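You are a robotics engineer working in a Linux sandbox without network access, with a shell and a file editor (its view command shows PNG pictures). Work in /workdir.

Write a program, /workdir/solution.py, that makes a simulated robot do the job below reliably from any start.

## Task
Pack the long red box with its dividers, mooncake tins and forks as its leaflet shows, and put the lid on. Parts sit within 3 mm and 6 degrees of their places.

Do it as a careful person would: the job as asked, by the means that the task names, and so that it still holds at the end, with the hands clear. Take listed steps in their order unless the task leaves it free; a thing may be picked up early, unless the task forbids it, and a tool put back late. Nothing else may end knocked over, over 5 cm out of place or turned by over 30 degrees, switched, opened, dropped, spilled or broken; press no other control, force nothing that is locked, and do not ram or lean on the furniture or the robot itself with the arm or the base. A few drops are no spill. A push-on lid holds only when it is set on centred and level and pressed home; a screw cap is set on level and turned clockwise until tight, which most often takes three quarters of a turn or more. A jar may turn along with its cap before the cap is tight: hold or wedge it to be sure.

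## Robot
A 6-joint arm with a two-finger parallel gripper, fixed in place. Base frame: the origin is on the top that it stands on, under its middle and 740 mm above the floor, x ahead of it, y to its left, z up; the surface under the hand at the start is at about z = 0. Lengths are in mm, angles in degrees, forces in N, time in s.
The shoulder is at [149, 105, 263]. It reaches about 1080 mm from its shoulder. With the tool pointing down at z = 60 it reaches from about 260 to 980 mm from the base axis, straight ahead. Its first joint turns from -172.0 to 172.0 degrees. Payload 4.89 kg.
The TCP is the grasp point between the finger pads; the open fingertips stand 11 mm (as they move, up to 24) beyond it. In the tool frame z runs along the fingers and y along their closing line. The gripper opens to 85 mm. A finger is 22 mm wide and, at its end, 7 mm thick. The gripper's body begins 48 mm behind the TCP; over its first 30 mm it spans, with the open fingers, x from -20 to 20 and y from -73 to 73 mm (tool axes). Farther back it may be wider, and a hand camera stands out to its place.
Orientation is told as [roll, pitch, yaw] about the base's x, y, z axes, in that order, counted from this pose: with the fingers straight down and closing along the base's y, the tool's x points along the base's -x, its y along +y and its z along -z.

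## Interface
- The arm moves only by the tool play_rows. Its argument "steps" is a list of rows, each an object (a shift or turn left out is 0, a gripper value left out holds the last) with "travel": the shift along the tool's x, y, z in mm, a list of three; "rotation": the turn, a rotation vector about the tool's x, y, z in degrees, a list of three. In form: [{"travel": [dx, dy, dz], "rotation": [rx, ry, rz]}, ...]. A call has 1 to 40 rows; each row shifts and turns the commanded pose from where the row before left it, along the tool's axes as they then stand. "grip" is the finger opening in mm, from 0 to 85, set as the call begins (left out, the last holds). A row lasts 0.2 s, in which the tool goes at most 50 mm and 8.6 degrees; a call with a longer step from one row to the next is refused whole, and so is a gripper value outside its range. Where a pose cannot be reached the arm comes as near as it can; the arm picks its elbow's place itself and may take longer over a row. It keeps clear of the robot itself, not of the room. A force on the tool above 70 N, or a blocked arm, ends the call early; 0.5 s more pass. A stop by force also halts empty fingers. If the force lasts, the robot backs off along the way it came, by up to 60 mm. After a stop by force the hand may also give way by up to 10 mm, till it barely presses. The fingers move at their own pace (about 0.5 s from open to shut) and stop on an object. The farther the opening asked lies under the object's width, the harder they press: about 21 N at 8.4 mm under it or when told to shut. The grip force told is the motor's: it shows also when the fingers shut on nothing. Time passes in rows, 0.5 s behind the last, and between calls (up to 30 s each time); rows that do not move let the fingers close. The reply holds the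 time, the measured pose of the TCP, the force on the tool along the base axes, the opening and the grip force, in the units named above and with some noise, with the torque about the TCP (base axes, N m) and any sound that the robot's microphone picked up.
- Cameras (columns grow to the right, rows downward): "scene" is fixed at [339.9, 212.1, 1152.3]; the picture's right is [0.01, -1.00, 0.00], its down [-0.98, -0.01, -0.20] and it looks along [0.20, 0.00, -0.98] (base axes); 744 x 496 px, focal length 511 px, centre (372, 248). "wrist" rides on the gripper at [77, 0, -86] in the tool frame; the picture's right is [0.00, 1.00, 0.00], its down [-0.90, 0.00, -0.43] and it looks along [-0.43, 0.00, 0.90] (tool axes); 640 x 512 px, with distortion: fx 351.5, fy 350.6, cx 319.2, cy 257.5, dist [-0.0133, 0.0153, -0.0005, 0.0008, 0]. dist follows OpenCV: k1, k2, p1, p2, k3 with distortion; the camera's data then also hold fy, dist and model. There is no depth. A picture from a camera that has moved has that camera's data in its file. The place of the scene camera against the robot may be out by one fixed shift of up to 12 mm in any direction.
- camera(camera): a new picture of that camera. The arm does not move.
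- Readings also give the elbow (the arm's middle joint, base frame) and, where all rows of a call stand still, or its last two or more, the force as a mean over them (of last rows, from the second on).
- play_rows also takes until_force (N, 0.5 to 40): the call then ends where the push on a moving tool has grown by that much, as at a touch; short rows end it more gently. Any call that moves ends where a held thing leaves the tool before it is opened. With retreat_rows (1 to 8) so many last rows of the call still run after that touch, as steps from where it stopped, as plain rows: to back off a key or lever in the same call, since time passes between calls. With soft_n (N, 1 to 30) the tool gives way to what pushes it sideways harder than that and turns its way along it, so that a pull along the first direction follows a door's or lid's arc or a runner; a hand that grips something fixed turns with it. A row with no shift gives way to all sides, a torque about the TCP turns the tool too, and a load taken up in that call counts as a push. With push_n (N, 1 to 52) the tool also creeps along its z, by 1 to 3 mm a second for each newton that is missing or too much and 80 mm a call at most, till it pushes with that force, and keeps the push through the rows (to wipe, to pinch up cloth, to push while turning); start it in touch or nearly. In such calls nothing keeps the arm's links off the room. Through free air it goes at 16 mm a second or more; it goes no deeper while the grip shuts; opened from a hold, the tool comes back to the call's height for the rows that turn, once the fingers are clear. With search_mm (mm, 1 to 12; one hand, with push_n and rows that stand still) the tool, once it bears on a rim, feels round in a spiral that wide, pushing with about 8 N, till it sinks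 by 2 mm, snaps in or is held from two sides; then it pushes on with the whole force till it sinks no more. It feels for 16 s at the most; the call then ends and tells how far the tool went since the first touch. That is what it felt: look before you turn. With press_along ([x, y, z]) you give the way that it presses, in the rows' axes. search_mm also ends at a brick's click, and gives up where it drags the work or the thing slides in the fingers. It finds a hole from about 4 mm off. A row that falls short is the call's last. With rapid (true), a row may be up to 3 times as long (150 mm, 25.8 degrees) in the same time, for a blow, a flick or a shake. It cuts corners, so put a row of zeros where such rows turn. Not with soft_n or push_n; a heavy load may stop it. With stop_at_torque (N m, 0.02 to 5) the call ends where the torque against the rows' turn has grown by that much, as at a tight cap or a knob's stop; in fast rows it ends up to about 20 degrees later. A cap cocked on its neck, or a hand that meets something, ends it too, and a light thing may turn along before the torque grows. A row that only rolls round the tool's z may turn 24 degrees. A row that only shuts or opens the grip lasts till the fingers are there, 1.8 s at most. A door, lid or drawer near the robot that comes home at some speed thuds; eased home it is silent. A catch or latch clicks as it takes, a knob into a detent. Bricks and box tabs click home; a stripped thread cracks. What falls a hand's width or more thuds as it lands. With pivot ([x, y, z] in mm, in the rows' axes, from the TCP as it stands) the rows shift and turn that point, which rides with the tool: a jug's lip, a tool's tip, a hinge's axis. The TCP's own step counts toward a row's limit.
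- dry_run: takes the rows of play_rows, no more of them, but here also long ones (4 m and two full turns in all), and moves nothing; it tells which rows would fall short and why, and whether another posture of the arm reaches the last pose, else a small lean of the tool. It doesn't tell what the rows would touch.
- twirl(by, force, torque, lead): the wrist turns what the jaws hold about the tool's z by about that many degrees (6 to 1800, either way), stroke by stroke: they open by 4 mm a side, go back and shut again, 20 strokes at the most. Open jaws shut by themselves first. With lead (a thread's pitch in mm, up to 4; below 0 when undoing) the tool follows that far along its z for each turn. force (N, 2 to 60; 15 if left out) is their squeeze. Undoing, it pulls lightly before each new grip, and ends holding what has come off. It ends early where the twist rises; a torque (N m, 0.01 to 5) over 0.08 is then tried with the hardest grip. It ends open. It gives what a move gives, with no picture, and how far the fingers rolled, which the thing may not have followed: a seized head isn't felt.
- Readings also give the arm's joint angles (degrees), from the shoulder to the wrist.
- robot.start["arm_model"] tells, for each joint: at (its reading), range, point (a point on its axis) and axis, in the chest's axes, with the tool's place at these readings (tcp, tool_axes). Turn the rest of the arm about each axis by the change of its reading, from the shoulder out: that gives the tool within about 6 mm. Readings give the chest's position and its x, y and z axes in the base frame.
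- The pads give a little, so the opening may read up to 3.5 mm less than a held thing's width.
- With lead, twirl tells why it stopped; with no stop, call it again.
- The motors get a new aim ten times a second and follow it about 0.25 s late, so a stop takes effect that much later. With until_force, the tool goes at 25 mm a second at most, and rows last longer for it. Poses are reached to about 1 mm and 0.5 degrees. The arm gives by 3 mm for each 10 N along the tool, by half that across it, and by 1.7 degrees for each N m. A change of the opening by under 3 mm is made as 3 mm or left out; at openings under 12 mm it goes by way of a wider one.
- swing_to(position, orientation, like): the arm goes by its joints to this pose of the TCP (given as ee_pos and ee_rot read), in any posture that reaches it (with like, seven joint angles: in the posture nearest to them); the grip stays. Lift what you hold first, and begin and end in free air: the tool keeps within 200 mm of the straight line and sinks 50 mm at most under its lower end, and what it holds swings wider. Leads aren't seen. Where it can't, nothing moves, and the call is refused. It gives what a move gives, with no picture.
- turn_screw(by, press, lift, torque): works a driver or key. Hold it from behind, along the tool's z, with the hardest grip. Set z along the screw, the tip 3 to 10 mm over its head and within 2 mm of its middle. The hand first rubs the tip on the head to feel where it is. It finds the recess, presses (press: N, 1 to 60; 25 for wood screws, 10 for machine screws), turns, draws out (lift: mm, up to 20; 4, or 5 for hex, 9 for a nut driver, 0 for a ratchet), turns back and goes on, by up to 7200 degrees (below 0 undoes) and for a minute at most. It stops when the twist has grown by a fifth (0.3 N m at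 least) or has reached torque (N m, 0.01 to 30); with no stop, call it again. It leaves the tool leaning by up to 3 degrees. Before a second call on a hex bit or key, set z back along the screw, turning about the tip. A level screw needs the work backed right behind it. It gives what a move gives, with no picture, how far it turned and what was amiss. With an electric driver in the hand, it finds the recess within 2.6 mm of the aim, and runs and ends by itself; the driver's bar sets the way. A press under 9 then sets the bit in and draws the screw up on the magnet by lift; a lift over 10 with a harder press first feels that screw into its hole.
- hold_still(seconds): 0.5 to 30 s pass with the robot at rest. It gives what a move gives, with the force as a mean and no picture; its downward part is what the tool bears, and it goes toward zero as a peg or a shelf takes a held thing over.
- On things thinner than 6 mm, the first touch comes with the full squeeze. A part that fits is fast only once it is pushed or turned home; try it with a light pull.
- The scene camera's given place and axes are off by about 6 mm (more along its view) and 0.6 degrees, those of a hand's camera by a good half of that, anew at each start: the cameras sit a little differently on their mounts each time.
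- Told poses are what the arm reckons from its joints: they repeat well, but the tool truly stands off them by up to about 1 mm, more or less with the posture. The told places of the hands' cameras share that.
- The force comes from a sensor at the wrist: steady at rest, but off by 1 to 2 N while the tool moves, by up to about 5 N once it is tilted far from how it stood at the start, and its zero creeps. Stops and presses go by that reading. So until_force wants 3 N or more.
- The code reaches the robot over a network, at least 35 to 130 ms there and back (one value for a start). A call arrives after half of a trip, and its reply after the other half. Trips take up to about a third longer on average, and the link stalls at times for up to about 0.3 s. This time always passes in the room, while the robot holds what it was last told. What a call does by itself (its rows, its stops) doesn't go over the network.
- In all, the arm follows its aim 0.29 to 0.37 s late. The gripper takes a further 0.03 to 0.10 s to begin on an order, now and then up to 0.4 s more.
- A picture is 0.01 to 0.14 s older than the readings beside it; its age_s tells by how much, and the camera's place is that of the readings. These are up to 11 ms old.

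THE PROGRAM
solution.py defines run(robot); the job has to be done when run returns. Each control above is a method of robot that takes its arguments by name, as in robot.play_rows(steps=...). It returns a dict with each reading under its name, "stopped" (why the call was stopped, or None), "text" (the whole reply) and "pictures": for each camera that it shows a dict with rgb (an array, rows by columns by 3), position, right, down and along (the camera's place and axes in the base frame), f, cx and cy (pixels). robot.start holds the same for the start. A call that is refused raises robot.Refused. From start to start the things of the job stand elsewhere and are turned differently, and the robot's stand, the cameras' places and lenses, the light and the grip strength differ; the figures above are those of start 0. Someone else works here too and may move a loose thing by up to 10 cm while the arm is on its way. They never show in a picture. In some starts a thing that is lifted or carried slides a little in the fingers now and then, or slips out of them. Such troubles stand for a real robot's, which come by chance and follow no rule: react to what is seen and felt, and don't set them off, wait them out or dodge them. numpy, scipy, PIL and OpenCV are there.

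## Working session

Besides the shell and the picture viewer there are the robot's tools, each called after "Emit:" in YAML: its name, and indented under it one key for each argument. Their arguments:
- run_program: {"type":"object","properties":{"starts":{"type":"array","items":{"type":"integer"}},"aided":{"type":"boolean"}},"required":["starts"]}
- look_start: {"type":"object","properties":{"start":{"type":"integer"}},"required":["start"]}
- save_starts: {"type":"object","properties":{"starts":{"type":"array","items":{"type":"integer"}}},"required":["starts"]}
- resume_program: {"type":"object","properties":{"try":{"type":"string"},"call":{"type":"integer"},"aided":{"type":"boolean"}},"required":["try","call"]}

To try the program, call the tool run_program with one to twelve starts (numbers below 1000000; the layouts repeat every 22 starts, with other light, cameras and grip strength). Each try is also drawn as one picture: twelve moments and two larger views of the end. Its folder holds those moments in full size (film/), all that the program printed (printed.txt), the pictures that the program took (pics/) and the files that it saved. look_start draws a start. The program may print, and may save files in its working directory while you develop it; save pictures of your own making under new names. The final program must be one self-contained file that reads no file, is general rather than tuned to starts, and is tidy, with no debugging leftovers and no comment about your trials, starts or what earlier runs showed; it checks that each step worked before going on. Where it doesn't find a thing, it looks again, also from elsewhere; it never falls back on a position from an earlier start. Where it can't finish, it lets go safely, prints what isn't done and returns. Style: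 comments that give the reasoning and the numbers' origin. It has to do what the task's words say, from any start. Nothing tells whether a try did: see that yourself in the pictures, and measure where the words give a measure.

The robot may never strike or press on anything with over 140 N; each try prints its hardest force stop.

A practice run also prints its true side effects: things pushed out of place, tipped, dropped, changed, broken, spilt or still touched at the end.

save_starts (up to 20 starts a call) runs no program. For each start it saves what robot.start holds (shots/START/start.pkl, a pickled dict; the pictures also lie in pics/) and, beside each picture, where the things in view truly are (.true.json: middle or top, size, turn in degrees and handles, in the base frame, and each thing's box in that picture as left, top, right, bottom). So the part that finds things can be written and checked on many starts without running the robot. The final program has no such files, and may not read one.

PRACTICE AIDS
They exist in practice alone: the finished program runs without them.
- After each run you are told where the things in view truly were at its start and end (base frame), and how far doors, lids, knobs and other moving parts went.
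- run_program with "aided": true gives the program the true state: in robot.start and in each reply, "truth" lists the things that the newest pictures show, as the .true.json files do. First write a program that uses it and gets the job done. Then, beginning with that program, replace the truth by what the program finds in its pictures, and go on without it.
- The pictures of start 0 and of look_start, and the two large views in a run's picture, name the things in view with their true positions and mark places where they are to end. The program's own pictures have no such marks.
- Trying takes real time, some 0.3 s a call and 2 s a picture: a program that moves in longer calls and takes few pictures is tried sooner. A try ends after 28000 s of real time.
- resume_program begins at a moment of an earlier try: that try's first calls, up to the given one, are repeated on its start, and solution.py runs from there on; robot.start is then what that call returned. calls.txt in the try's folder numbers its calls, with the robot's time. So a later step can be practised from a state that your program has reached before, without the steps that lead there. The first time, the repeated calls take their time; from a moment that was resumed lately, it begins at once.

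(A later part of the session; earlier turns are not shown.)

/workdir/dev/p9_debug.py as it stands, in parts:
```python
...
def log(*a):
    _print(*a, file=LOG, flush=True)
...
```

```bash
cd /workdir/runs; cat > ../dev/lg.sh <<'EOF'
#!/bin/bash
# lg.sh run [from] [count]: the main steps of a run's log
grep -E '^(DROP|take|put|set_down|drag|square|level|look_round|inspect|pack)|>>|MOVED|heard=[^N]' /workdir/runs/$1/log.txt | sed -E 's/ cpu=[0-9]+//; s/ t=[0-9.]+//; s/mount.*//; s/ +/ /g; s/\[ /[/g; s/divider/div/; s/Trying again: //; s/F=\[[^]]*\] //' | grep -v '>> DROP' | tail -n +${2:-1} | head -${3:-60} | cut -c1-${4:-150}
EOF
chmod +x ../dev/lg.sh; ../dev/lg.sh 025_start42 1 70
```

```text
pack #59 long div 
take #61 long div at [132.9 -363.1 5. ] yaw -91.3 plain hold [-40. 0. 35.4] yaw 0 lean 0 tool lean 0
put #71 open 2.9 grip 27.3
DROP long div #74 at [307.8 -188.6] in box frame [-5.7 -32.6]
look_round #87 [259. -238.1 13. ] -> True long div middle [308. -189. 36.2] tilt 7 yaw 135
take #87 long div at [309.3 -189.6 23.3] yaw 135.3 FALLEN tilt 7 plain hold [-60. 0. 35.4] yaw 0 lean 0 tool lean 7
level #98 
put #103 open 2.9 grip 26.8
DROP long div #106 at [323.2 -157.1] in box frame [-15.3 1.5]
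look_round #119 [275.8 -208.3 13. ] -> False long div middle [275.8 -208.3 13. ] tilt 0 yaw 141
look_round #129 [275.8 -208.3 13. ] -> True long div middle [322.3 -157.5 21.7] tilt 1 yaw 141
inspect_divs #131 
 >> long div: 0.7 mm and 3.6 degrees from its place
pack #131 short div 
take #133 short div at [99.5 -288.3 5. ] yaw -91.3 plain hold [49.3 -0. 37.7] yaw 180 lean 20 tool lean 20
put #143 open 2.9 grip 27.5
 >> there is no clear way for the arm
put #146 open 2.9 grip 26.9
 >> short div: 1.1 mm and 1.6 degrees from its place
pack #157 short div 
take #159 short div at [95.8 -438.1 5. ] yaw -91.4 plain hold [17. 0. 35.4] yaw 0 lean 0 tool lean 0
put #169 open 2.9 grip 27.0
DROP short div #172 at [265.2 -239.1] in box frame [-3.2 -98.3]
look_round #185 [257.7 -246.1 13. ] -> True short div middle [274.7 -117. 35.9] tilt 167 yaw 47
look_round #195 [274.7 -117. 35.9] -> True short div middle [268.3 -254.2 21.5] tilt 94 yaw 17
take #195 short div at [264.3 -241.9 22.4] yaw 16.9 FALLEN tilt 94 scoop hold [21. 0. 34.4] yaw 0 lean 0 tool lean 56
level #205 
put #209 open 3.2 grip 26.5
inspect_divs #228 
square #230 short div at [272.7 -112.1 6. ] yaw 43.0 -4.6
square #232 short div at [271.9 -112.1 6. ] yaw 43.0 -4.7
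square #234 short div at [272.5 -112. 6. ] yaw 43.1 -4.5
 >> short div: 0.3 mm and 1.0 degrees from its place
pack #234 short div 
take #236 short div at [61.3 -436.9 5. ] yaw -91.3 plain hold [17. 0. 35.4] yaw 0 lean 0 tool lean 0
put #246 open 2.9 grip 27.2
DROP short div #249 at [336. -220.2] in box frame [36.5 -36.9]
look_round #262 [329.5 -228. 13. ] -> True short div middle [274.2 -116.2 34.8] tilt 166 yaw -132
look_round #272 [274.2 -116.2 34.8] -> True short div middle [337.1 -219.1 47.8] tilt 4 yaw -129
take #272 short div at [336.2 -218.8 34.8] yaw -129.1 FALLEN tilt 4 plain hold [-17. 0. 35.4] yaw 180 lean 0 tool lean 4
level #282 
put #286 open 2.9 grip 27.3
level #301 
 >> the short div caught on something
put #306 open 2.9 grip 27.3
level #321 
 >> the short div caught on something
put #326 open 2.9 grip 27.4
level #341 
 >> the short div caught on something
put #346 open 2.9 grip 26.9
level #361 
 >> the short div caught on something
put #366 open 2.9 grip 26.9
level #381 
 >> the short div caught on something
put #386 open 2.9 grip 27.4
level #401 
 >> the short div caught on something
put #406 open 2.9 grip 26.8
level #421 
 >> the short div caught on something
put #426 open 2.9 grip 27.3
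level #441 
 >> the short div caught on something
put #446 open 2.9 grip 27.2
level #461 
 >> the short div caught on something
put #466 open 2.9 grip 26.9
level #481 
```

```bash
cd /workdir/runs; ../dev/lg.sh 025_start41 1 62
```

```text
pack #46 long div 
take #48 long div at [253.4 -249.3 5. ] yaw -104.4 plain hold [50. -0. 35.4] yaw 180 lean 0 tool lean 0
put #58 open 2.8 grip 24.9
 >> a move ended early: stopped in row 6: the held thing left the tool; the commanded pose is now the measured one
look_round #72 [285.2 -228.5 13. ] -> False long div middle [285.2 -228.5 13. ] tilt 0 yaw -88
look_round #82 [285.2 -228.5 13. ] -> False long div middle [285.2 -228.5 13. ] tilt 0 yaw -88
look_round #92 [545.2 -228.5 13. ] -> False long div middle [285.2 -228.5 13. ] tilt 0 yaw -88
look_round #102 [155.2 -3.3 13. ] -> False long div middle [285.2 -228.5 13. ] tilt 0 yaw -88
look_round #112 [415.2 -3.3 13. ] -> False long div middle [285.2 -228.5 13. ] tilt 0 yaw -88
look_round #122 [415.2 -453.7 13. ] -> True long div middle [253.1 -250. 16.6] tilt 3 yaw -104
look_round #132 [253.1 -250. 16.6] -> False long div middle [253.1 -250. 16.6] tilt 3 yaw -104
inspect_divs #134 
take #134 long div at [253.3 -250. 5. ] yaw -104.4 plain hold [50. -0. 35.4] yaw 180 lean 0 tool lean 0
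put #144 open 2.8 grip 24.5
DROP long div #147 at [496.5 -115.8] in box frame [-12.3 -1.2]
look_round #160 [488.1 -120.6 13. ] -> True long div middle [482.9 -110.5 25.2] tilt 80 yaw 103
take #160 long div at [495.3 -107.4 22.9] yaw 103.0 FALLEN tilt 80 scoop hold [54.9 -0. 36.1] yaw 180 lean 12 tool lean 44
 >> the fingers did not shut on the long div
look_round #183 [482.9 -110.5 25.2] -> True long div middle [490.1 -108.6 25.4] tilt 81 yaw 100
take #183 long div at [502.7 -106.2 23.4] yaw 99.7 FALLEN tilt 81 scoop hold [44.9 -0. 36.1] yaw 180 lean 12 tool lean 45
 >> the fingers did not shut on the long div
look_round #206 [490.1 -108.6 25.4] -> True long div middle [498.1 -107.5 25.3] tilt 84 yaw 96
take #206 long div at [510.9 -105.9 24. ] yaw 96.5 FALLEN tilt 84 edges hold [48. -24. 13.] yaw -0 lean 90 tool lean 9
 >> the fingers did not shut on the long div
look_round #228 [498.1 -107.5 25.3] -> True long div middle [495. -108. 25.5] tilt 81 yaw 98
take #228 long div at [507.7 -106.1 23.5] yaw 97.7 FALLEN tilt 81 scoop hold [34.9 -0. 36.1] yaw 180 lean 12 tool lean 45
 >> the fingers did not shut on the long div
look_round #251 [495. -108. 25.5] -> True long div middle [506. -107.3 25.5] tilt 83 yaw 93
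take #251 long div at [518.9 -106.4 23.9] yaw 93.3 FALLEN tilt 83 edges hold [80. -24. 13.] yaw -0 lean 90 tool lean 10
set_down #261 long div open 26.0 to [705.2 -120.9 43.5] tilt 90
look_round #278 [694. -127.4 43.5] -> True long div middle [694.1 -129. 44.2] tilt 89 yaw 120
take #278 long div at [705.4 -122.4 44. ] yaw 120.1 FALLEN tilt 89 scoop hold [-60. 0. 34.4] yaw 0 lean 0 tool lean 59
level #288 
put #293 open 3.2 grip 25.1
inspect_divs #312 
 >> long div: 0.1 mm and 0.1 degrees from its place
pack #312 short div 
take #314 short div at [238. -168.3 5. ] yaw -104.4 plain hold [25.3 0. 37.7] yaw 0 lean 20 tool lean 20
put #324 open 2.8 grip 24.5
DROP short div #327 at [384.2 -162. ] in box frame [-26.7 119.6]
look_round #340 [374.1 -166.3 13. ] -> True short div middle [366.8 -156.7 2.3] tilt 90 yaw 48
take #340 short div at [376.4 -165.4 2.4] yaw 48.1 FALLEN tilt 90 edges hold [36. -24. 13.] yaw -0 lean 90 tool lean 0
set_down #350 short div open 26.0 to [705.2 -120.9 43.5] tilt 90
look_round #368 [694. -127.4 43.5] -> True short div middle [693.7 -127.3 44.1] tilt 89 yaw 120
take #368 short div at [704.9 -120.8 43.8] yaw 120.1 FALLEN tilt 89 scoop hold [39.9 -0. 36.1] yaw 180 lean 12 tool lean 59
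level #378 
put #382 open 2.8 grip 24.9
level #397 
 >> the short div caught on something
put #402 open 3.2 grip 24.8
level #417 
 >> the short div caught on something
put #422 open 2.8 grip 25.0
level #437 
 >> the short div caught on something
put #442 open 3.2 grip 24.8
inspect_divs #461 
 >> short div: 0.3 mm and 1.2 degrees from its place
pack #461 short div 
take #463 short div at [200.7 -313.5 5. ] yaw -104.4 plain hold [17. 0. 35.4] yaw 0 lean 0 tool lean 0
put #473 open 2.8 grip 25.4
DROP short div #476 at [440.7 -158.2] in box frame [-37.7 66. ]
```

```bash
cd /workdir/runs; ../dev/lg.sh 025_start41 63 100 | uniq -w 8 | head -50
```

```text
look_round #489 [432.1 -162.5 13. ] -> True short div middle [440.7 -158. 35.5] tilt 178 yaw 8
drag #489 short div at [440.5 -158.4 48.5] yaw 8.2 FALLEN tilt 178
look_round #506 [426.8 -150. 35.5] -> True short div middle [440.5 -158.1 34.5] tilt 176 yaw 6
drag #506 short div at [440.7 -159. 47.5] yaw 6.2 FALLEN tilt 176
look_round #523 [426.6 -150.1 34.5] -> True short div middle [440.6 -157.8 34.5] tilt 176 yaw 7
drag #523 short div at [440.6 -158.7 47.4] yaw 6.7 FALLEN tilt 176
look_round #540 [426.7 -149.8 34.5] -> True short div middle [440.4 -157.5 34.4] tilt 176 yaw 6
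drag #540 short div at [440.4 -158.5 47.4] yaw 6.1 FALLEN tilt 176
look_round #557 [426.6 -149.5 34.4] -> True short div middle [440.3 -157.1 34.4] tilt 176 yaw 5
drag #557 short div at [440.4 -158. 47.3] yaw 5.4 FALLEN tilt 176
look_round #574 [426.4 -149.1 34.4] -> True short div middle [440.4 -156.9 34.4] tilt 176 yaw 5
drag #574 short div at [440.4 -157.9 47.4] yaw 5.0 FALLEN tilt 176
look_round #591 [426.5 -148.9 34.4] -> True short div middle [440.4 -156.7 34.1] tilt 175 yaw 6
drag #591 short div at [440.6 -157.8 47. ] yaw 5.9 FALLEN tilt 175
look_round #608 [426.5 -148.7 34.1] -> True short div middle [440.3 -156.5 34.1] tilt 176 yaw 6
drag #608 short div at [440.4 -157.5 47.1] yaw 6.1 FALLEN tilt 176
look_round #625 [426.4 -148.5 34.1] -> True short div middle [440.2 -156.3 33.9] tilt 176 yaw 5
drag #625 short div at [440.2 -157.2 46.9] yaw 5.3 FALLEN tilt 176
look_round #642 [426.3 -148.3 33.9] -> True short div middle [440. -155.9 34.3] tilt 176 yaw 5
drag #642 short div at [440.1 -156.9 47.3] yaw 5.0 FALLEN tilt 176
look_round #659 [426.2 -147.9 34.3] -> True short div middle [440.2 -155.6 34. ] tilt 175 yaw 6
drag #659 short div at [440.4 -156.7 47. ] yaw 6.4 FALLEN tilt 175
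look_round #676 [426.4 -147.6 34. ] -> True short div middle [440.1 -155.6 33.9] tilt 175 yaw 8
drag #676 short div at [440. -156.7 46.9] yaw 7.6 FALLEN tilt 175
look_round #693 [426.2 -147.6 33.9] -> True short div middle [439.9 -154.8 35.6] tilt 179 yaw 9
drag #693 short div at [439.9 -155.1 48.6] yaw 8.6 FALLEN tilt 179
look_round #710 [426. -146.8 35.6] -> True short div middle [439.9 -154.5 35.8] tilt 179 yaw 9
drag #710 short div at [439.9 -154.8 48.8] yaw 8.6 FALLEN tilt 179
look_round #727 [426. -146.5 35.8] -> True short div middle [439.8 -154.3 35.5] tilt 178 yaw 9
drag #727 short div at [439.6 -154.6 48.5] yaw 8.6 FALLEN tilt 178
look_round #744 [426. -146.3 35.5] -> True short div middle [439.8 -154. 35.1] tilt 179 yaw 8
drag #744 short div at [439.6 -154.3 48.1] yaw 8.1 FALLEN tilt 179
look_round #761 [425.9 -146. 35.1] -> True short div middle [439.9 -154.3 34.1] tilt 176 yaw 8
drag #761 short div at [440.2 -155.2 47. ] yaw 7.6 FALLEN tilt 176
look_round #778 [426.1 -146.3 34.1] -> True short div middle [439.7 -154. 34.2] tilt 175 yaw 8
drag #778 short div at [439.9 -155. 47.2] yaw 7.5 FALLEN tilt 175
look_round #795 [425.9 -146. 34.2] -> True short div middle [439.6 -153.7 34.5] tilt 176 yaw 7
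drag #795 short div at [439.6 -154.7 47.4] yaw 7.5 FALLEN tilt 176
look_round #812 [425.7 -145.7 34.5] -> True short div middle [439.7 -153.5 34.3] tilt 176 yaw 8
drag #812 short div at [439.6 -154.5 47.2] yaw 7.7 FALLEN tilt 176
look_round #829 [425.8 -145.5 34.3] -> True short div middle [439.7 -153.3 34.3] tilt 176 yaw 8
drag #829 short div at [439.8 -154.2 47.2] yaw 7.6 FALLEN tilt 176
look_round #846 [425.8 -145.3 34.3] -> True short div middle [439.5 -152.6 35.5] tilt 178 yaw 8
drag #846 short div at [439.2 -152.9 48.5] yaw 8.3 FALLEN tilt 178
look_round #863 [425.7 -144.6 35.5] -> True short div middle [439.4 -152.7 34.1] tilt 176 yaw 7
drag #863 short div at [439.6 -153.7 47. ] yaw 7.4 FALLEN tilt 176
look_round #880 [425.6 -144.7 34.1] -> True short div middle [439.4 -152.5 34.5] tilt 176 yaw 7
drag #880 short div at [439.5 -153.4 47.4] yaw 7.2 FALLEN tilt 176
look_round #897 [425.5 -144.5 34.5] -> True short div middle [439.3 -152.3 34. ] tilt 175 yaw 6
drag #897 short div at [439.3 -153.3 47. ] yaw 6.3 FALLEN tilt 175
```

```bash
cd /workdir/runs; ../dev/lg.sh 025_start43 1 140 130 | grep -v '^level' | head -95
```

```text
pack #59 long div 
take #61 long div at [359.5 -98. 5. ] yaw -51.4 plain hold [-37.5 0. 36.4] yaw 0 lean 6 tool lean 6
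put #70 open 2.8 grip 35.8
DROP long div #73 at [374.8 67.3] in box frame [-91.3 83.4]
look_round #87 [376.4 57.8 13. ] -> True long div middle [362.4 37.1 2.7] tilt 87 yaw 147
take #87 long div at [369.5 47.9 2. ] yaw 146.9 FALLEN tilt 87 edges hold [-80. -24. 13.] yaw -0 lean 90 tool lean 3
 >> the fingers did not shut on the long div
look_round #110 [362.4 37.1 2.7] -> True long div middle [360.1 34.3 2.7] tilt 88 yaw 146
drag #110 long div at [367.5 45. 2.2] yaw 145.5 FALLEN tilt 88
look_round #127 [360.1 50.3 2.7] -> True long div middle [358.5 44.6 2.4] tilt 89 yaw 146
take #127 long div at [365.9 55.4 2.2] yaw 145.8 FALLEN tilt 89 edges hold [-96. -24. 13.] yaw -180 lean 90 tool lean 1
set_down #134 long div open 26.0 to [505.6 300.6 43.5] tilt 90
look_round #151 [512.1 311.8 43.5] -> True long div middle [511.6 313.4 44.2] tilt 90 yaw -29
take #151 long div at [505.2 302.1 44.2] yaw -29.3 FALLEN tilt 90 scoop hold [50. -0. 34.4] yaw 180 lean 0 tool lean 60
put #166 open 2.8 grip 35.5
DROP long div #169 at [393.1 111. ] in box frame [-64. 46.4]
look_round #182 [392.2 101.5 13. ] -> True long div middle [391.9 114.4 38.1] tilt 8 yaw -62
take #182 long div at [393.5 113.4 25.2] yaw -61.6 FALLEN tilt 8 plain hold [50. -0. 35.4] yaw 180 lean 0 tool lean 8
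put #196 open 2.8 grip 35.2
inspect_divs #215 
 >> long div: 0.5 mm and 0.3 degrees from its place
pack #215 short div 
take #217 short div at [285.4 -61.5 5. ] yaw -51.4 plain hold [26.1 0. 37.1] yaw 0 lean 12 tool lean 12
put #227 open 2.8 grip 36.7
DROP short div #230 at [385.5 81.8] in box frame [-85.6 68.2]
look_round #243 [383.2 71.6 13. ] -> True short div middle [387.3 84. 35.4] tilt 179 yaw 24
drag #243 short div at [387.1 84. 48.4] yaw 23.8 FALLEN tilt 179
look_round #260 [403.3 84. 35.4] -> True short div middle [387.9 83.8 35.7] tilt 178 yaw 26
drag #260 short div at [388. 83.3 48.7] yaw 25.6 FALLEN tilt 178
look_round #277 [403.9 83.8 35.7] -> True short div middle [388.8 83.4 34.9] tilt 173 yaw 27
drag #277 short div at [390.2 83.7 47.9] yaw 27.0 FALLEN tilt 173
look_round #294 [404.8 83.4 34.9] -> True short div middle [388.6 83.4 35.4] tilt 174 yaw 29
drag #294 short div at [389.8 84.1 48.3] yaw 28.6 FALLEN tilt 174
look_round #311 [404.6 83.4 35.4] -> True short div middle [388.5 83.7 35.4] tilt 173 yaw 30
drag #311 short div at [389.9 84.3 48.3] yaw 30.0 FALLEN tilt 173
look_round #328 [396.5 97.6 35.4] -> True short div middle [388.8 83.8 35.4] tilt 173 yaw 32
drag #328 short div at [390.4 84.3 48.3] yaw 31.7 FALLEN tilt 173
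look_round #345 [404.8 83.8 35.4] -> True short div middle [389.1 83.4 34.2] tilt 171 yaw 31
drag #345 short div at [391.1 83.8 47. ] yaw 31.1 FALLEN tilt 171
look_round #362 [397.1 97.3 34.2] -> True short div middle [388.7 83.9 35.2] tilt 172 yaw 32
drag #362 short div at [390.4 84.3 48.1] yaw 31.7 FALLEN tilt 172
look_round #379 [404.7 83.9 35.2] -> True short div middle [388.7 84. 34.7] tilt 173 yaw 32
drag #379 short div at [390. 85.1 47.6] yaw 31.7 FALLEN tilt 173
look_round #396 [404.7 84. 34.7] -> True short div middle [389.3 83. 33.3] tilt 171 yaw 30
drag #396 short div at [391.4 82.9 46.2] yaw 29.7 FALLEN tilt 171
look_round #413 [397.3 96.9 33.3] -> True short div middle [388.9 83.7 35.2] tilt 173 yaw 32
drag #413 short div at [390.5 84.1 48.1] yaw 32.4 FALLEN tilt 173
look_round #430 [404.9 83.7 35.2] -> True short div middle [389.3 83.1 33.2] tilt 170 yaw 31
drag #430 short div at [391.5 83.1 46.1] yaw 30.9 FALLEN tilt 170
look_round #447 [375.5 91.1 33.2] -> True short div middle [381. 86.3 35.7] tilt 178 yaw 40
drag #447 short div at [381. 86. 48.7] yaw 39.7 FALLEN tilt 178
look_round #464 [397. 86.3 35.7] -> True short div middle [381.3 86.5 35.3] tilt 178 yaw 33
drag #464 short div at [381.5 86.1 48.3] yaw 33.1 FALLEN tilt 178
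look_round #481 [397.3 86.5 35.3] -> True short div middle [381.5 86.2 34.9] tilt 179 yaw 33
drag #481 short div at [381.6 85.8 47.9] yaw 33.0 FALLEN tilt 179
look_round #498 [381.5 102.2 34.9] -> True short div middle [380.7 86.9 35.4] tilt 178 yaw 40
drag #498 short div at [380.7 86.5 48.4] yaw 39.5 FALLEN tilt 178
 MOVED box [3.8 8.4 -0. -0. -0. -2.1]
look_round #515 [364.7 86.9 35.4] -> True short div middle [367.6 86.1 35.6] tilt 178 yaw 38
drag #515 short div at [367.9 85.8 48.6] yaw 37.6 FALLEN tilt 178
look_round #532 [383.6 86.1 35.6] -> True short div middle [368.1 86.2 35. ] tilt 179 yaw 30
drag #532 short div at [368.3 85.9 48. ] yaw 30.2 FALLEN tilt 179
look_round #549 [376.1 100. 35. ] -> True short div middle [368.1 86.3 35.4] tilt 173 yaw 30
drag #549 short div at [369.8 86.6 48.3] yaw 30.1 FALLEN tilt 173
look_round #566 [384.1 86.3 35.4] -> True short div middle [368. 86.3 35.4] tilt 179 yaw 30
drag #566 short div at [368. 86. 48.4] yaw 30.4 FALLEN tilt 179
look_round #583 [376. 100.2 35.4] -> True short div middle [367.8 86.4 35.5] tilt 178 yaw 31
drag #583 short div at [367.9 86. 48.5] yaw 30.5 FALLEN tilt 178
look_round #600 [383.8 86.4 35.5] -> True short div middle [368.1 86.3 35. ] tilt 178 yaw 30
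drag #600 short div at [368.3 85.8 48. ] yaw 30.4 FALLEN tilt 178
look_round #617 [376.1 100.1 35. ] -> True short div middle [368.3 86.6 35.7] tilt 174 yaw 30
drag #617 short div at [369.6 86.8 48.6] yaw 30.4 FALLEN tilt 174
look_round #634 [384.3 86.6 35.7] -> True short div middle [368. 86. 35.6] tilt 179 yaw 30
drag #634 short div at [367.8 85.9 48.6] yaw 30.3 FALLEN tilt 179
look_round #651 [376. 99.9 35.6] -> True short div middle [367.7 86.6 36. ] tilt 178 yaw 31
drag #651 short div at [367.9 86.1 49. ] yaw 30.7 FALLEN tilt 178
look_round #668 [375.7 100.5 36. ] -> True short div middle [367.8 86.4 35.8] tilt 177 yaw 31
drag #668 short div at [368.2 86. 48.8] yaw 30.6 FALLEN tilt 177
look_round #685 [383.8 86.4 35.8] -> True short div middle [368. 86.1 35.5] tilt 174 yaw 30
drag #685 short div at [369.2 86.9 48.4] yaw 30.4 FALLEN tilt 174
look_round #702 [384. 86.1 35.5] -> True short div middle [368.4 86.5 35.3] tilt 175 yaw 31
drag #702 short div at [369.6 86.6 48.3] yaw 30.6 FALLEN tilt 175
look_round #719 [384.4 86.5 35.3] -> True short div middle [368.6 86.2 35.3] tilt 172 yaw 28
drag #719 short div at [370.2 86.5 48.1] yaw 28.4 FALLEN tilt 172
 >> FAILED the short div could not be put in its place
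pack #727 short div 
inspect_divs #730 
take #732 short div at [378.5 -178.5 5. ] yaw -51.4 plain hold [17. 0. 35.4] yaw 0 lean 0 tool lean 0
put #742 open 2.8 grip 35.9
DROP short div #745 at [394.4 -95.1] in box frame [-255.2 129.1]
look_round #758 [388.3 -103.9 13. ] -> True short div middle [401.5 -77.8 4. ] tilt 81 yaw -36
drag #758 short div at [393.9 -88.1 2. ] yaw -36.3 FALLEN tilt 81
look_round #775 [415.4 -85.8 4. ] -> True short div middle [402.2 -78. 4.3] tilt 79 yaw -36
drag #775 short div at [394.6 -88.3 1.9] yaw -36.3 FALLEN tilt 79
look_round #792 [416.1 -86. 4.3] -> True short div middle [403. -78.3 3.8] tilt 86 yaw -36
```

```bash
cd /workdir/runs; ../dev/lg.sh 025_start43 100 140 130 | grep -v '^level' | grep -v "^look_round" | cut -c1-130 | head -36; grep -A9 -n "^drag #758" 025_start43/log.txt | cut -c1-200; cat ../dev/sv.py
```

```text
take #814 short div at [394.7 -90. 2.6] yaw -36.6 FALLEN tilt 89 edges hold [48. -24. 13.] yaw -0 lean 90 tool lean 2
set_down #824 short div open 26.0 to [500.9 327.8 43.5] tilt 90
take #851 short div at [363.8 84.1 16.1] yaw -152.2 FALLEN tilt 18 plain hold [-24.7 0. 37.7] yaw 0 lean 20 tool lean 4
put #865 open 2.8 grip 35.5
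 >> the short div caught on something
put #885 open 2.8 grip 36.1
 >> the short div caught on something
put #905 open 2.8 grip 36.1
 >> the short div caught on something
put #925 open 2.8 grip 35.8
 >> the short div caught on something
put #945 open 2.8 grip 35.8
 >> the short div caught on something
put #965 open 2.8 grip 35.9
 >> the short div caught on something
put #985 open 2.8 grip 35.8
 >> the short div caught on something
put #1005 open 2.8 grip 35.9
inspect_divs #1024 
 >> short div: 0.4 mm and 0.8 degrees from its place
pack #1026 short div 
take #1028 short div at [351.6 -201. 5. ] yaw -51.3 plain hold [-14.5 0. 36.4] yaw 0 lean 6 tool lean 6
put #1038 open 2.8 grip 36.0
DROP short div #1041 at [348.4 -85.2] in box frame [-217.3 177.7]
drag #1054 short div at [344.2 -84.5 16.3] yaw 80.2 FALLEN tilt 93
 >> the short div cannot be reached
drag #1066 short div at [344.1 -84.2 16.1] yaw 80.2 FALLEN tilt 93
 >> the short div cannot be reached
drag #1078 short div at [344.1 -84.2 16.1] yaw 80.2 FALLEN tilt 93
 >> the short div cannot be reached
drag #1090 short div at [344. -84.2 16.1] yaw 80.3 FALLEN tilt 93
 >> the short div cannot be reached
drag #1102 short div at [344.1 -84.2 16.2] yaw 80.2 FALLEN tilt 93
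 >> the short div cannot be reached
drag #1114 short div at [344.1 -84. 16.2] yaw 80.2 FALLEN tilt 92
 >> the short div cannot be reached
1878:drag #758 t=1785.9 cpu=263 short divider at [393.9 -88.1   2. ] yaw -36.3 FALLEN tilt 81
1879-  #761 play_rows t=1798.2 pos=[422.0, -93.3, 26.8] open=0.0 F=[0.4, -0.7, 0.3] stopped=stopped in row 15: FORCE heard=None []
1880-  #762 play_rows t=1799.3 pos=[421.9, -93.2, 26.8] open=0.0 F=[0.4, -0.5, 0.7] stopped=stopped in row 3: FORCE heard=None []
1881-locate #764 t=1803.4 cpu=263 short divider at [407.8 -96.1   2. ] yaw -36.3 FALLEN tilt 81
1882-  #767 camera wrist p221
1883-  #769 camera wrist p222
1884-  #771 camera wrist p223
1885-  #773 camera wrist p224
1886-  #775 camera wrist p225
1887-    fit[refine] short divider q=0.46 d=[-0.2 -5.3  3.   8.1 -0.7 -3.8] sd=[0.1 0.1 0.1 0.2 0.2 0.1]
# usage: sv.py cols scale [-o] run:p,p,p ...   (-o: overlay believed outlines)
import sys; sys.path.insert(0,'/workdir/dev')
from lib import *
a=sys.argv[1:]; cols,sc=int(a[0]),float(a[1]); over='-o' in a; ims=[]
for spec in [x for x in a[2:] if x!='-o']:
    run,ps=spec.split(':')
    for p in map(int,ps.split(',')):
        v,s=runview(run,p,over); im=show(v) if over else np.uint8(v.image[...,:3])
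        im=cv2.resize(im,None,fx=sc,fy=sc,interpolation=cv2.INTER_CUBIC if sc>1 else cv2.INTER_AREA)
        if over:
            for k,f in s['things']:
                if (apply(inv(v.camera),apply(f,k.corners()))[:,2]>5).all(): draw(im,v,k,f,sc=sc)
        cv2.putText(im,f'{run} p{p}',(3,14),0,.5,(0,255,255),1); ims.append(im)
mont(ims,cols)
```

```bash
cd /workdir/dev; grep -B12 "^drag #1054" ../runs/025_start43/log.txt | grep camera | tail -3; grep -B22 "^drag #1054" ../runs/025_start43/log.txt | grep camera | head -1;  python sv.py 2 1 -o 025_start43:221,223,310,312
```

```text
  #1048 camera wrist p270
```

View /tmp/m.png

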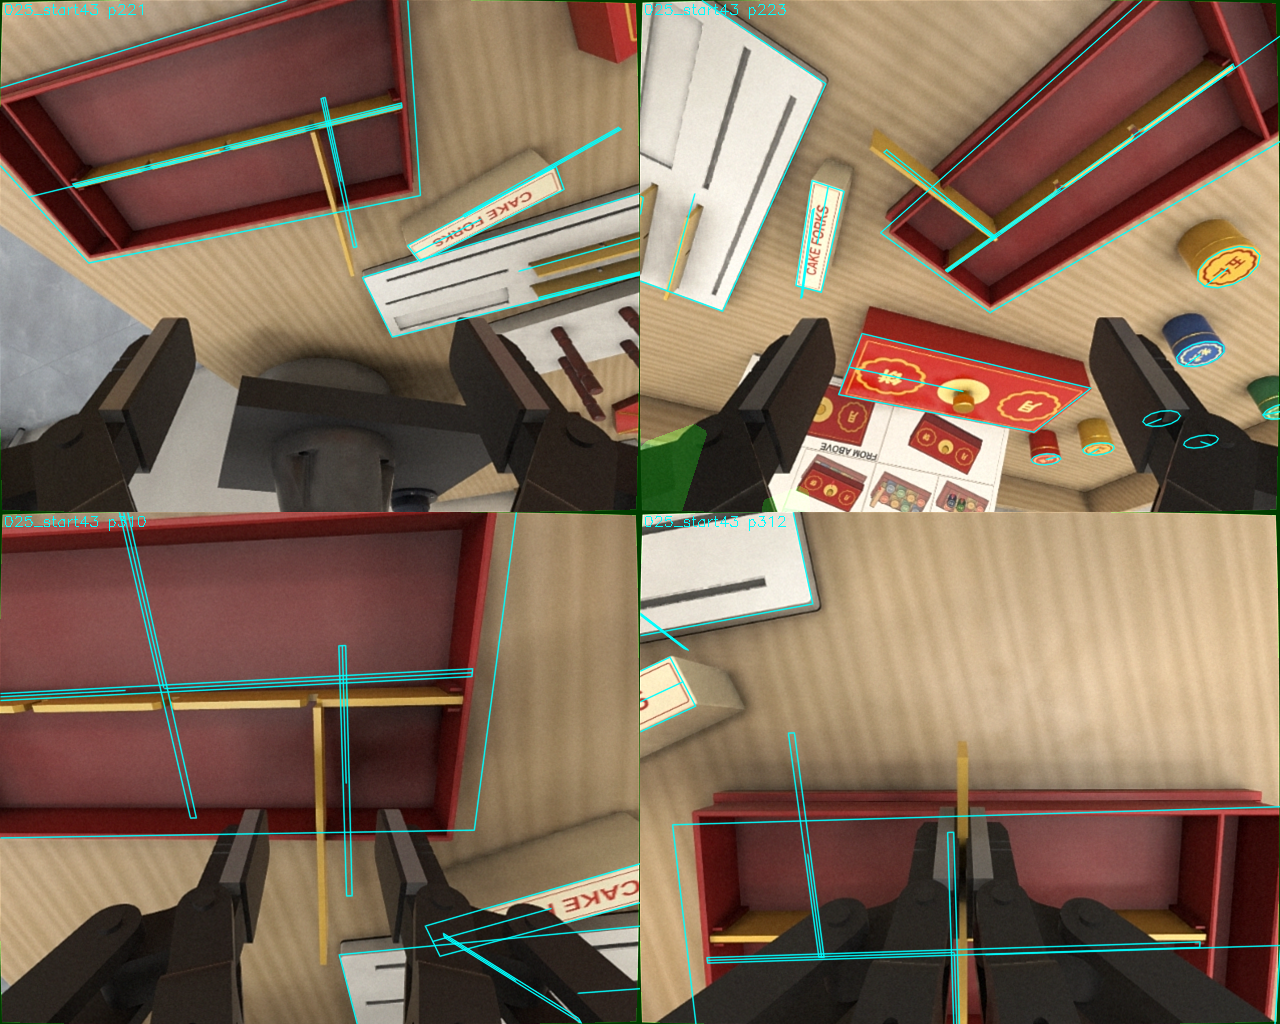

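```bash
cd /workdir/dev; grep -n -A12 "def runview" lib.py | cut -c1-220; ls ../runs/025_start43/pics/*.png | wc -l; ls ../runs/025_start43/pics | tail -4; grep -c "camera wrist\|camera scene" ../runs/025_start43/log.txt; grep -n "p270$\|p221$" ../runs/025_start43/log.txt; grep -n "^drag #1054" ../runs/025_start43/log.txt
```

```text
33:def runview(run,p,mask=True):
34-    s=pickle.load(open(f'/workdir/runs/{run}/views.pkl','rb'))[p-1]
35-    v=View(picture(run,p),s['mount'])
36-    if mask: v.hide_hand(s['tool'],s['opening'])
37-    s['things']=[(KIND[n],f) for n,f in s['things']]
38-    if s['held']:
39-        i,h=s['held']; s['things'][i]=(s['things'][i][0],s['tool']@h)
40-    return v,s
320
988_wrist.json
988_wrist.png
990_wrist.json
990_wrist.png
318
1882:  #767 camera wrist p221
2265:  #1048 camera wrist p270
2287:drag #1054 t=2462.2 cpu=364 short divider at [344.2 -84.5  16.3] yaw 80.2 FALLEN tilt 93
```

```bash
cd /workdir/dev; grep -n -A8 "def picture" lib.py | cut -c1-220; ls ../runs/025_start43/pics | grep png | sort -n | tail -3; sed -n 2265,2287p ../runs/025_start43/log.txt | grep -v "fit\[" | cut -c1-150
```

```text
30:def picture(run,p):
31-    f=sorted(x for x in glob.glob(f'/workdir/runs/{run}/pics/*.png') if '/000_' not in x)[p-1]
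32-    d=json.load(open(f[:-3]+'json')); d['rgb']=cv2.imread(f)[...,::-1].copy(); return d
33-def runview(run,p,mask=True):
34-    s=pickle.load(open(f'/workdir/runs/{run}/views.pkl','rb'))[p-1]
35-    v=View(picture(run,p),s['mount'])
36-    if mask: v.hide_hand(s['tool'],s['opening'])
37-    s['things']=[(KIND[n],f) for n,f in s['things']]
38-    if s['held']:
1223_wrist.png
1225_wrist.png
1227_wrist.png
  #1048 camera wrist p270
  #1050 camera wrist p271
  #1052 camera wrist p272
  #1054 camera wrist p273
look_round #1054 [350.7 -95.4  13. ] -> True short divider middle [331.4 -82.2  15.5] tilt 93 yaw 80 cpu=364
drag #1054 t=2462.2 cpu=364 short divider at [344.2 -84.5  16.3] yaw 80.2 FALLEN tilt 93
```

```bash
cd /workdir/dev; sed -i "s#f=sorted(x for x in glob.glob(f'/workdir/runs/{run}/pics/\*.png') if '/000_' not in x)\[p-1\]#f=sorted((x for x in glob.glob(f'/workdir/runs/{run}/pics/*.png') if '/000_' not in x),key=lambda x:int(x.split('/')[-1].split('_')[0]))[p-1]#" lib.py; python sv.py 3 .7 -o 025_start43:221,222,224,274,275,277
```

```text
(no output)
```

View /tmp/m.png

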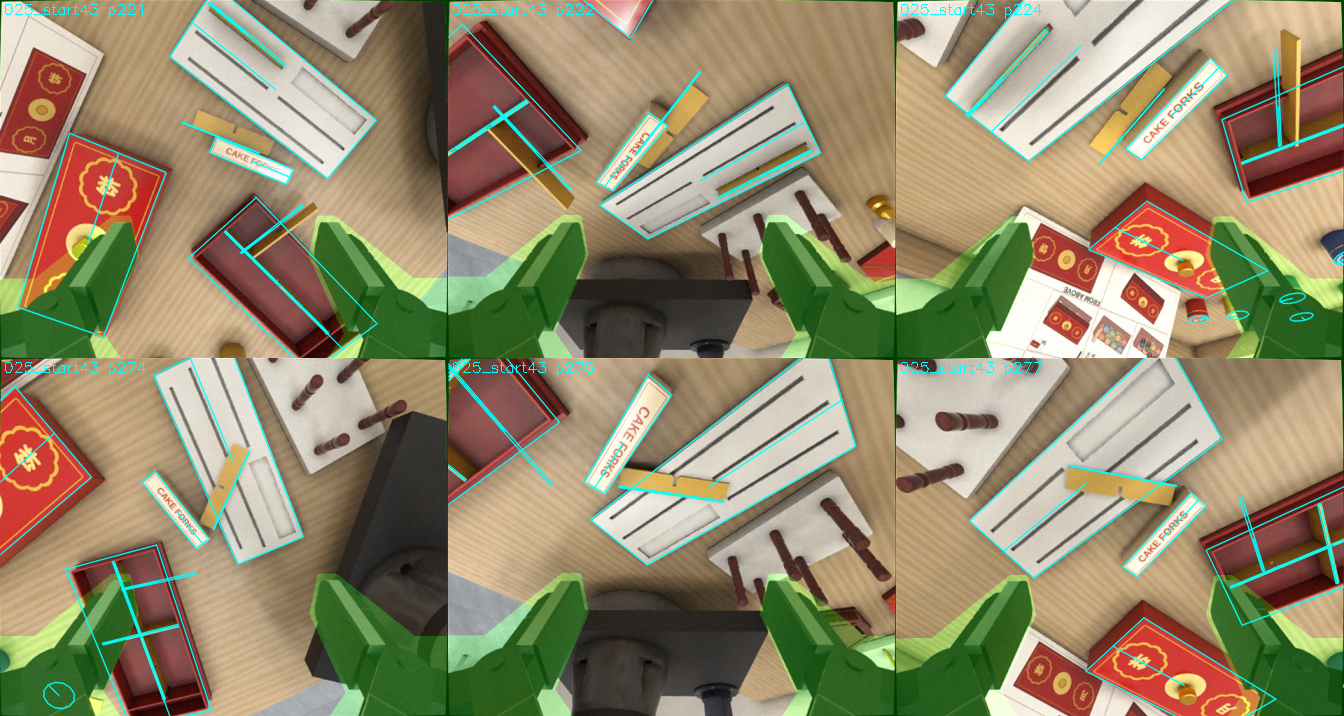

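```bash
cd /workdir/runs; awk '/^level #378/,/^inspect_dividers #461/' 025_start41/log.txt | grep -v "camera" | sed -E 's/ +/ /g; s/cpu=[0-9]+//; s/stopped=stopped in row//; s/heard=None \[\]//' | cut -c1-170 | head -60
```

```text
level #378 t=899.5  
 #380 play_rows t=906.0 pos=[499.3, 19.6, 78.7] open=2.8 F=[-0.5, 1.5, 1.1]  14: FORCE 
 #381 play_rows t=907.2 pos=[499.4, 19.7, 78.6] open=2.8 F=[-0.2, 2.0, 1.9]  3: FORCE 
put #382 t=909.0  open 2.8 grip 24.9
 fit[<genexpr>] short divider q=0.70 d=[ 0.2 -0.7 0. 0. 0. -0. ] sd=[0.1 0.1 0. 0. 0. 0.1]
 fit[confirm] box q=1.00 d=[ 0.4 -0.3 0. -0. -0. -0. ] sd=[0.1 0. 0. 0. 0. 0. ]
 #395 play_rows t=932.7 pos=[476.7, -191.5, 58.3] open=2.8 F=[0.4, 1.2, -0.3]  10: FORCE 
 #396 play_rows t=933.9 pos=[476.7, -191.5, 58.3] open=2.8 F=[0.0, 1.1, 0.1]  3: FORCE 
level #397 t=936.4  
 #399 play_rows t=942.7 pos=[423.1, 1.5, 80.0] open=2.8 F=[0.1, 1.1, 0.5]  16: FORCE 
 #400 play_rows t=944.0 pos=[423.8, 1.9, 79.8] open=3.2 F=[0.2, 1.6, 1.1]  4: FORCE 
 TROUBLE in put: the short divider caught on something
 >> Trying again: the short divider caught on something
recover #401 t=945.8  open 3.2 at [423.3 1.5 99.3]
put #402 t=947.7  open 3.2 grip 24.8
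 fit[<genexpr>] short divider q=0.70 d=[-0.2 0.8 0. 0. 0. -0.4] sd=[0.1 0.1 0. 0. 0. 0.1]
 fit[confirm] box q=0.99 d=[-0.1 -0.2 0. -0. -0. 0.1] sd=[0.1 0. 0. 0. 0. 0. ]
 #415 play_rows t=971.5 pos=[477.4, -192.2, 55.6] open=2.8 F=[-0.4, 0.8, 0.5]  12: FORCE 
 #416 play_rows t=972.8 pos=[477.4, -192.2, 55.5] open=2.8 F=[0.2, 1.1, 0.5]  3: FORCE 
level #417 t=975.6  
 #419 play_rows t=981.8 pos=[425.0, 1.9, 79.9] open=2.8 F=[-0.4, 1.5, 0.4]  16: FORCE 
 #420 play_rows t=983.0 pos=[424.5, 2.0, 79.9] open=2.8 F=[0.3, 1.1, 1.3]  3: FORCE 
 TROUBLE in put: the short divider caught on something
 >> Trying again: the short divider caught on something
recover #421 t=984.8  open 2.8 at [424.1 2.1 99.7]
put #422 t=986.8  open 2.8 grip 25.0
 fit[<genexpr>] short divider q=0.76 d=[-1. 0.9 0. 0. 0. 0.3] sd=[0.1 0. 0. 0. 0. 0.1]
 fit[confirm] box q=0.99 d=[-0.1 -0.2 0. -0. -0. 0. ] sd=[0.1 0. 0. 0. 0. 0. ]
 #435 play_rows t=1010.9 pos=[477.4, -191.1, 56.5] open=2.8 F=[-0.5, 1.1, 0.3]  12: FORCE 
 #436 play_rows t=1012.2 pos=[477.5, -191.2, 56.5] open=2.8 F=[-0.2, 1.0, 0.4]  4: FORCE 
level #437 t=1014.9  
 #439 play_rows t=1021.2 pos=[424.2, 1.8, 79.8] open=3.2 F=[0.2, 0.9, 0.9]  16: FORCE 
 #440 play_rows t=1022.4 pos=[424.4, 1.9, 79.7] open=3.2 F=[0.3, 0.6, 1.3]  3: FORCE 
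 TROUBLE in put: the short divider caught on something
 >> Trying again: the short divider caught on something
recover #441 t=1024.2  open 3.2 at [424.4 2.1 99.3]
put #442 t=1026.1  open 3.2 grip 24.8
 fit[<genexpr>] short divider q=0.68 d=[ 0.8 1.2 0. -0. 0. 0.1] sd=[0.1 0. 0. 0. 0. 0.1]
 fit[confirm] box q=0.99 d=[ 0.1 -0.1 0. -0. -0. 0.1] sd=[0.1 0. 0. 0. 0. 0. ]
 #455 play_rows t=1050.7 pos=[478.6, -190.7, 52.0] open=2.8 F=[-0.6, 0.7, 0.8]  14: FORCE 
 #456 play_rows t=1052.1 pos=[478.7, -190.5, 51.9] open=2.8 F=[-0.7, 0.9, 0.4]  4: FORCE 
locate #458 t=1056.0  short divider at [ 515.3 -180.4 6. ] yaw -163.6
 fit[confirm] short divider q=1.00 d=[ 0. -0. 0. -0. 0. 0.2] sd=[4. 0. 0. 0. 0. 0.1]
inspect_dividers #461 t=1059.6  
```

```bash
cd /workdir/runs; f() { grep -v "camera" | sed -E 's/ +/ /g; s/cpu=[0-9]+//; s/stopped=stopped in row//; s/heard=None \[\]//; s/play_rows//' | cut -c1-150; }; awk '/^take #851/,/^put #925/' 025_start43/log.txt | f | grep -v "TROUBLE\|>>\|recover" | head -32;  awk '/^take #160/,/^locate/' 025_start41/log.txt | f | head -9; grep -B8 "^take #183" 025_start41/log.txt | grep camera | tail -1; awk '/^take #160/,/^locate/' 025_start41/log.txt | grep camera
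```

```text
take #851 t=2057.2  short divider at [363.8 84.1 16.1] yaw -152.2 FALLEN tilt 18 plain hold [-24.7 0. 37.7] yaw 0 lean 20 tool lean 4
 fit[refine] short divider q=0.31 d=[-49.4 -0.9 68.5 0. -0. 0. ] sd=[1.9 0. 2.7 0. 0. 0. ]
level #861 t=2083.0  
 #863  t=2090.7 pos=[474.5, 101.6, 67.8] open=2.8 F=[0.2, -0.7, 1.3]  17: FORCE 
 #864  t=2091.8 pos=[474.4, 101.5, 67.6] open=2.8 F=[0.1, -0.8, 1.1]  3: FORCE 
put #865 t=2093.6  open 2.8 grip 35.5
 fit[<genexpr>] short divider q=0.91 d=[-0.6 0.6 -0. 0. 0. 0.1] sd=[0.1 0. 0. 0. 0. 0.1]
 fit[confirm] box q=0.96 d=[-0.3 -0.1 -0. -0. -0. -0.1] sd=[0.1 0. 0. 0. 0. 0. ]
 #878  t=2119.7 pos=[372.1, 165.2, 54.7] open=2.8 F=[0.6, 0.2, -0.7]  7: FORCE 
 #879  t=2120.9 pos=[372.1, 165.2, 54.7] open=2.8 F=[0.4, 0.5, -0.3]  3: FORCE 
level #880 t=2123.3  
 #882  t=2130.0 pos=[412.9, 67.0, 67.1] open=2.8 F=[-0.2, -0.1, -0.3]  17: FORCE 
 #883  t=2131.2 pos=[412.8, 66.6, 66.8] open=2.8 F=[-0.3, -0.3, 1.3]  3: FORCE 
put #885 t=2135.4  open 2.8 grip 36.1
 fit[<genexpr>] short divider q=0.91 d=[ 0.7 0. -0. 0. 0. -0.2] sd=[0.1 0. 0. 0. 0. 0.1]
 fit[confirm] box q=1.00 d=[-0.1 -1.4 -0. -0. -0. 0.1] sd=[0.1 0. 0. 0. 0. 0. ]
 #898  t=2158.1 pos=[373.7, 165.8, 54.4] open=2.8 F=[0.0, 0.1, -1.3]  6: FORCE 
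 #899  t=2159.3 pos=[373.9, 165.8, 54.2] open=2.8 F=[-0.9, -0.1, 0.5]  3: FORCE 
level #900 t=2161.7  
 #902  t=2167.8 pos=[413.8, 67.6, 66.7] open=2.8 F=[-0.6, -0.5, 0.9]  16: FORCE 
 #903  t=2169.0 pos=[413.5, 67.2, 66.4] open=2.8 F=[-0.4, -0.9, 0.4]  3: FORCE 
put #905 t=2173.2  open 2.8 grip 36.1
 fit[<genexpr>] short divider q=0.80 d=[ 0.5 -0.2 -0. -0. 0. -0. ] sd=[0.1 0. 0. 0. 0. 0.1]
 fit[confirm] box q=0.99 d=[-0.6 -0.9 -0. -0. -0. 0.5] sd=[0.1 0. 0. 0. 0. 0. ]
 #918  t=2196.0 pos=[374.8, 166.0, 52.6] open=2.8 F=[0.1, 0.0, -1.7]  7: FORCE 
 #919  t=2197.2 pos=[374.9, 166.0, 52.2] open=2.8 F=[-0.1, -0.4, -1.4]  3: FORCE 
level #920 t=2199.8  
 #922  t=2206.5 pos=[416.1, 67.2, 66.0] open=2.8 F=[0.1, -0.1, 0.5]  17: FORCE 
 #923  t=2207.7 pos=[416.6, 67.4, 65.2] open=2.8 F=[-0.3, -1.1, 0.0]  3: FORCE 
put #925 t=2211.9  open 2.8 grip 35.8
take #160 t=359.7  long divider at [ 495.3 -107.4 22.9] yaw 103.0 FALLEN tilt 80 scoop hold [54.9 -0. 36.1] yaw 180 lean 12 tool lean 44
 fit[refine] long divider q=0.82 d=[ -3.4 -14.8 18.9 -0. -0. 0. ] sd=[0.1 0.3 0.3 0. 0. 0. ]
 TROUBLE in take: the fingers did not shut on the long divider
 >> Trying again: the fingers did not shut on the long divider
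recover #169 t=380.5  open 0.0 at [461.2 -61.7 57.9]
locate #172 t=386.5  long divider at [ 495.3 -107.4 22.9] yaw 103.0 FALLEN tilt 80
  #163 camera wrist p69
```

```bash
cd /workdir/dev; python sv.py 3 .7 -o 025_start41:65,66,69,71,72,75
```

```text
(no output)
```

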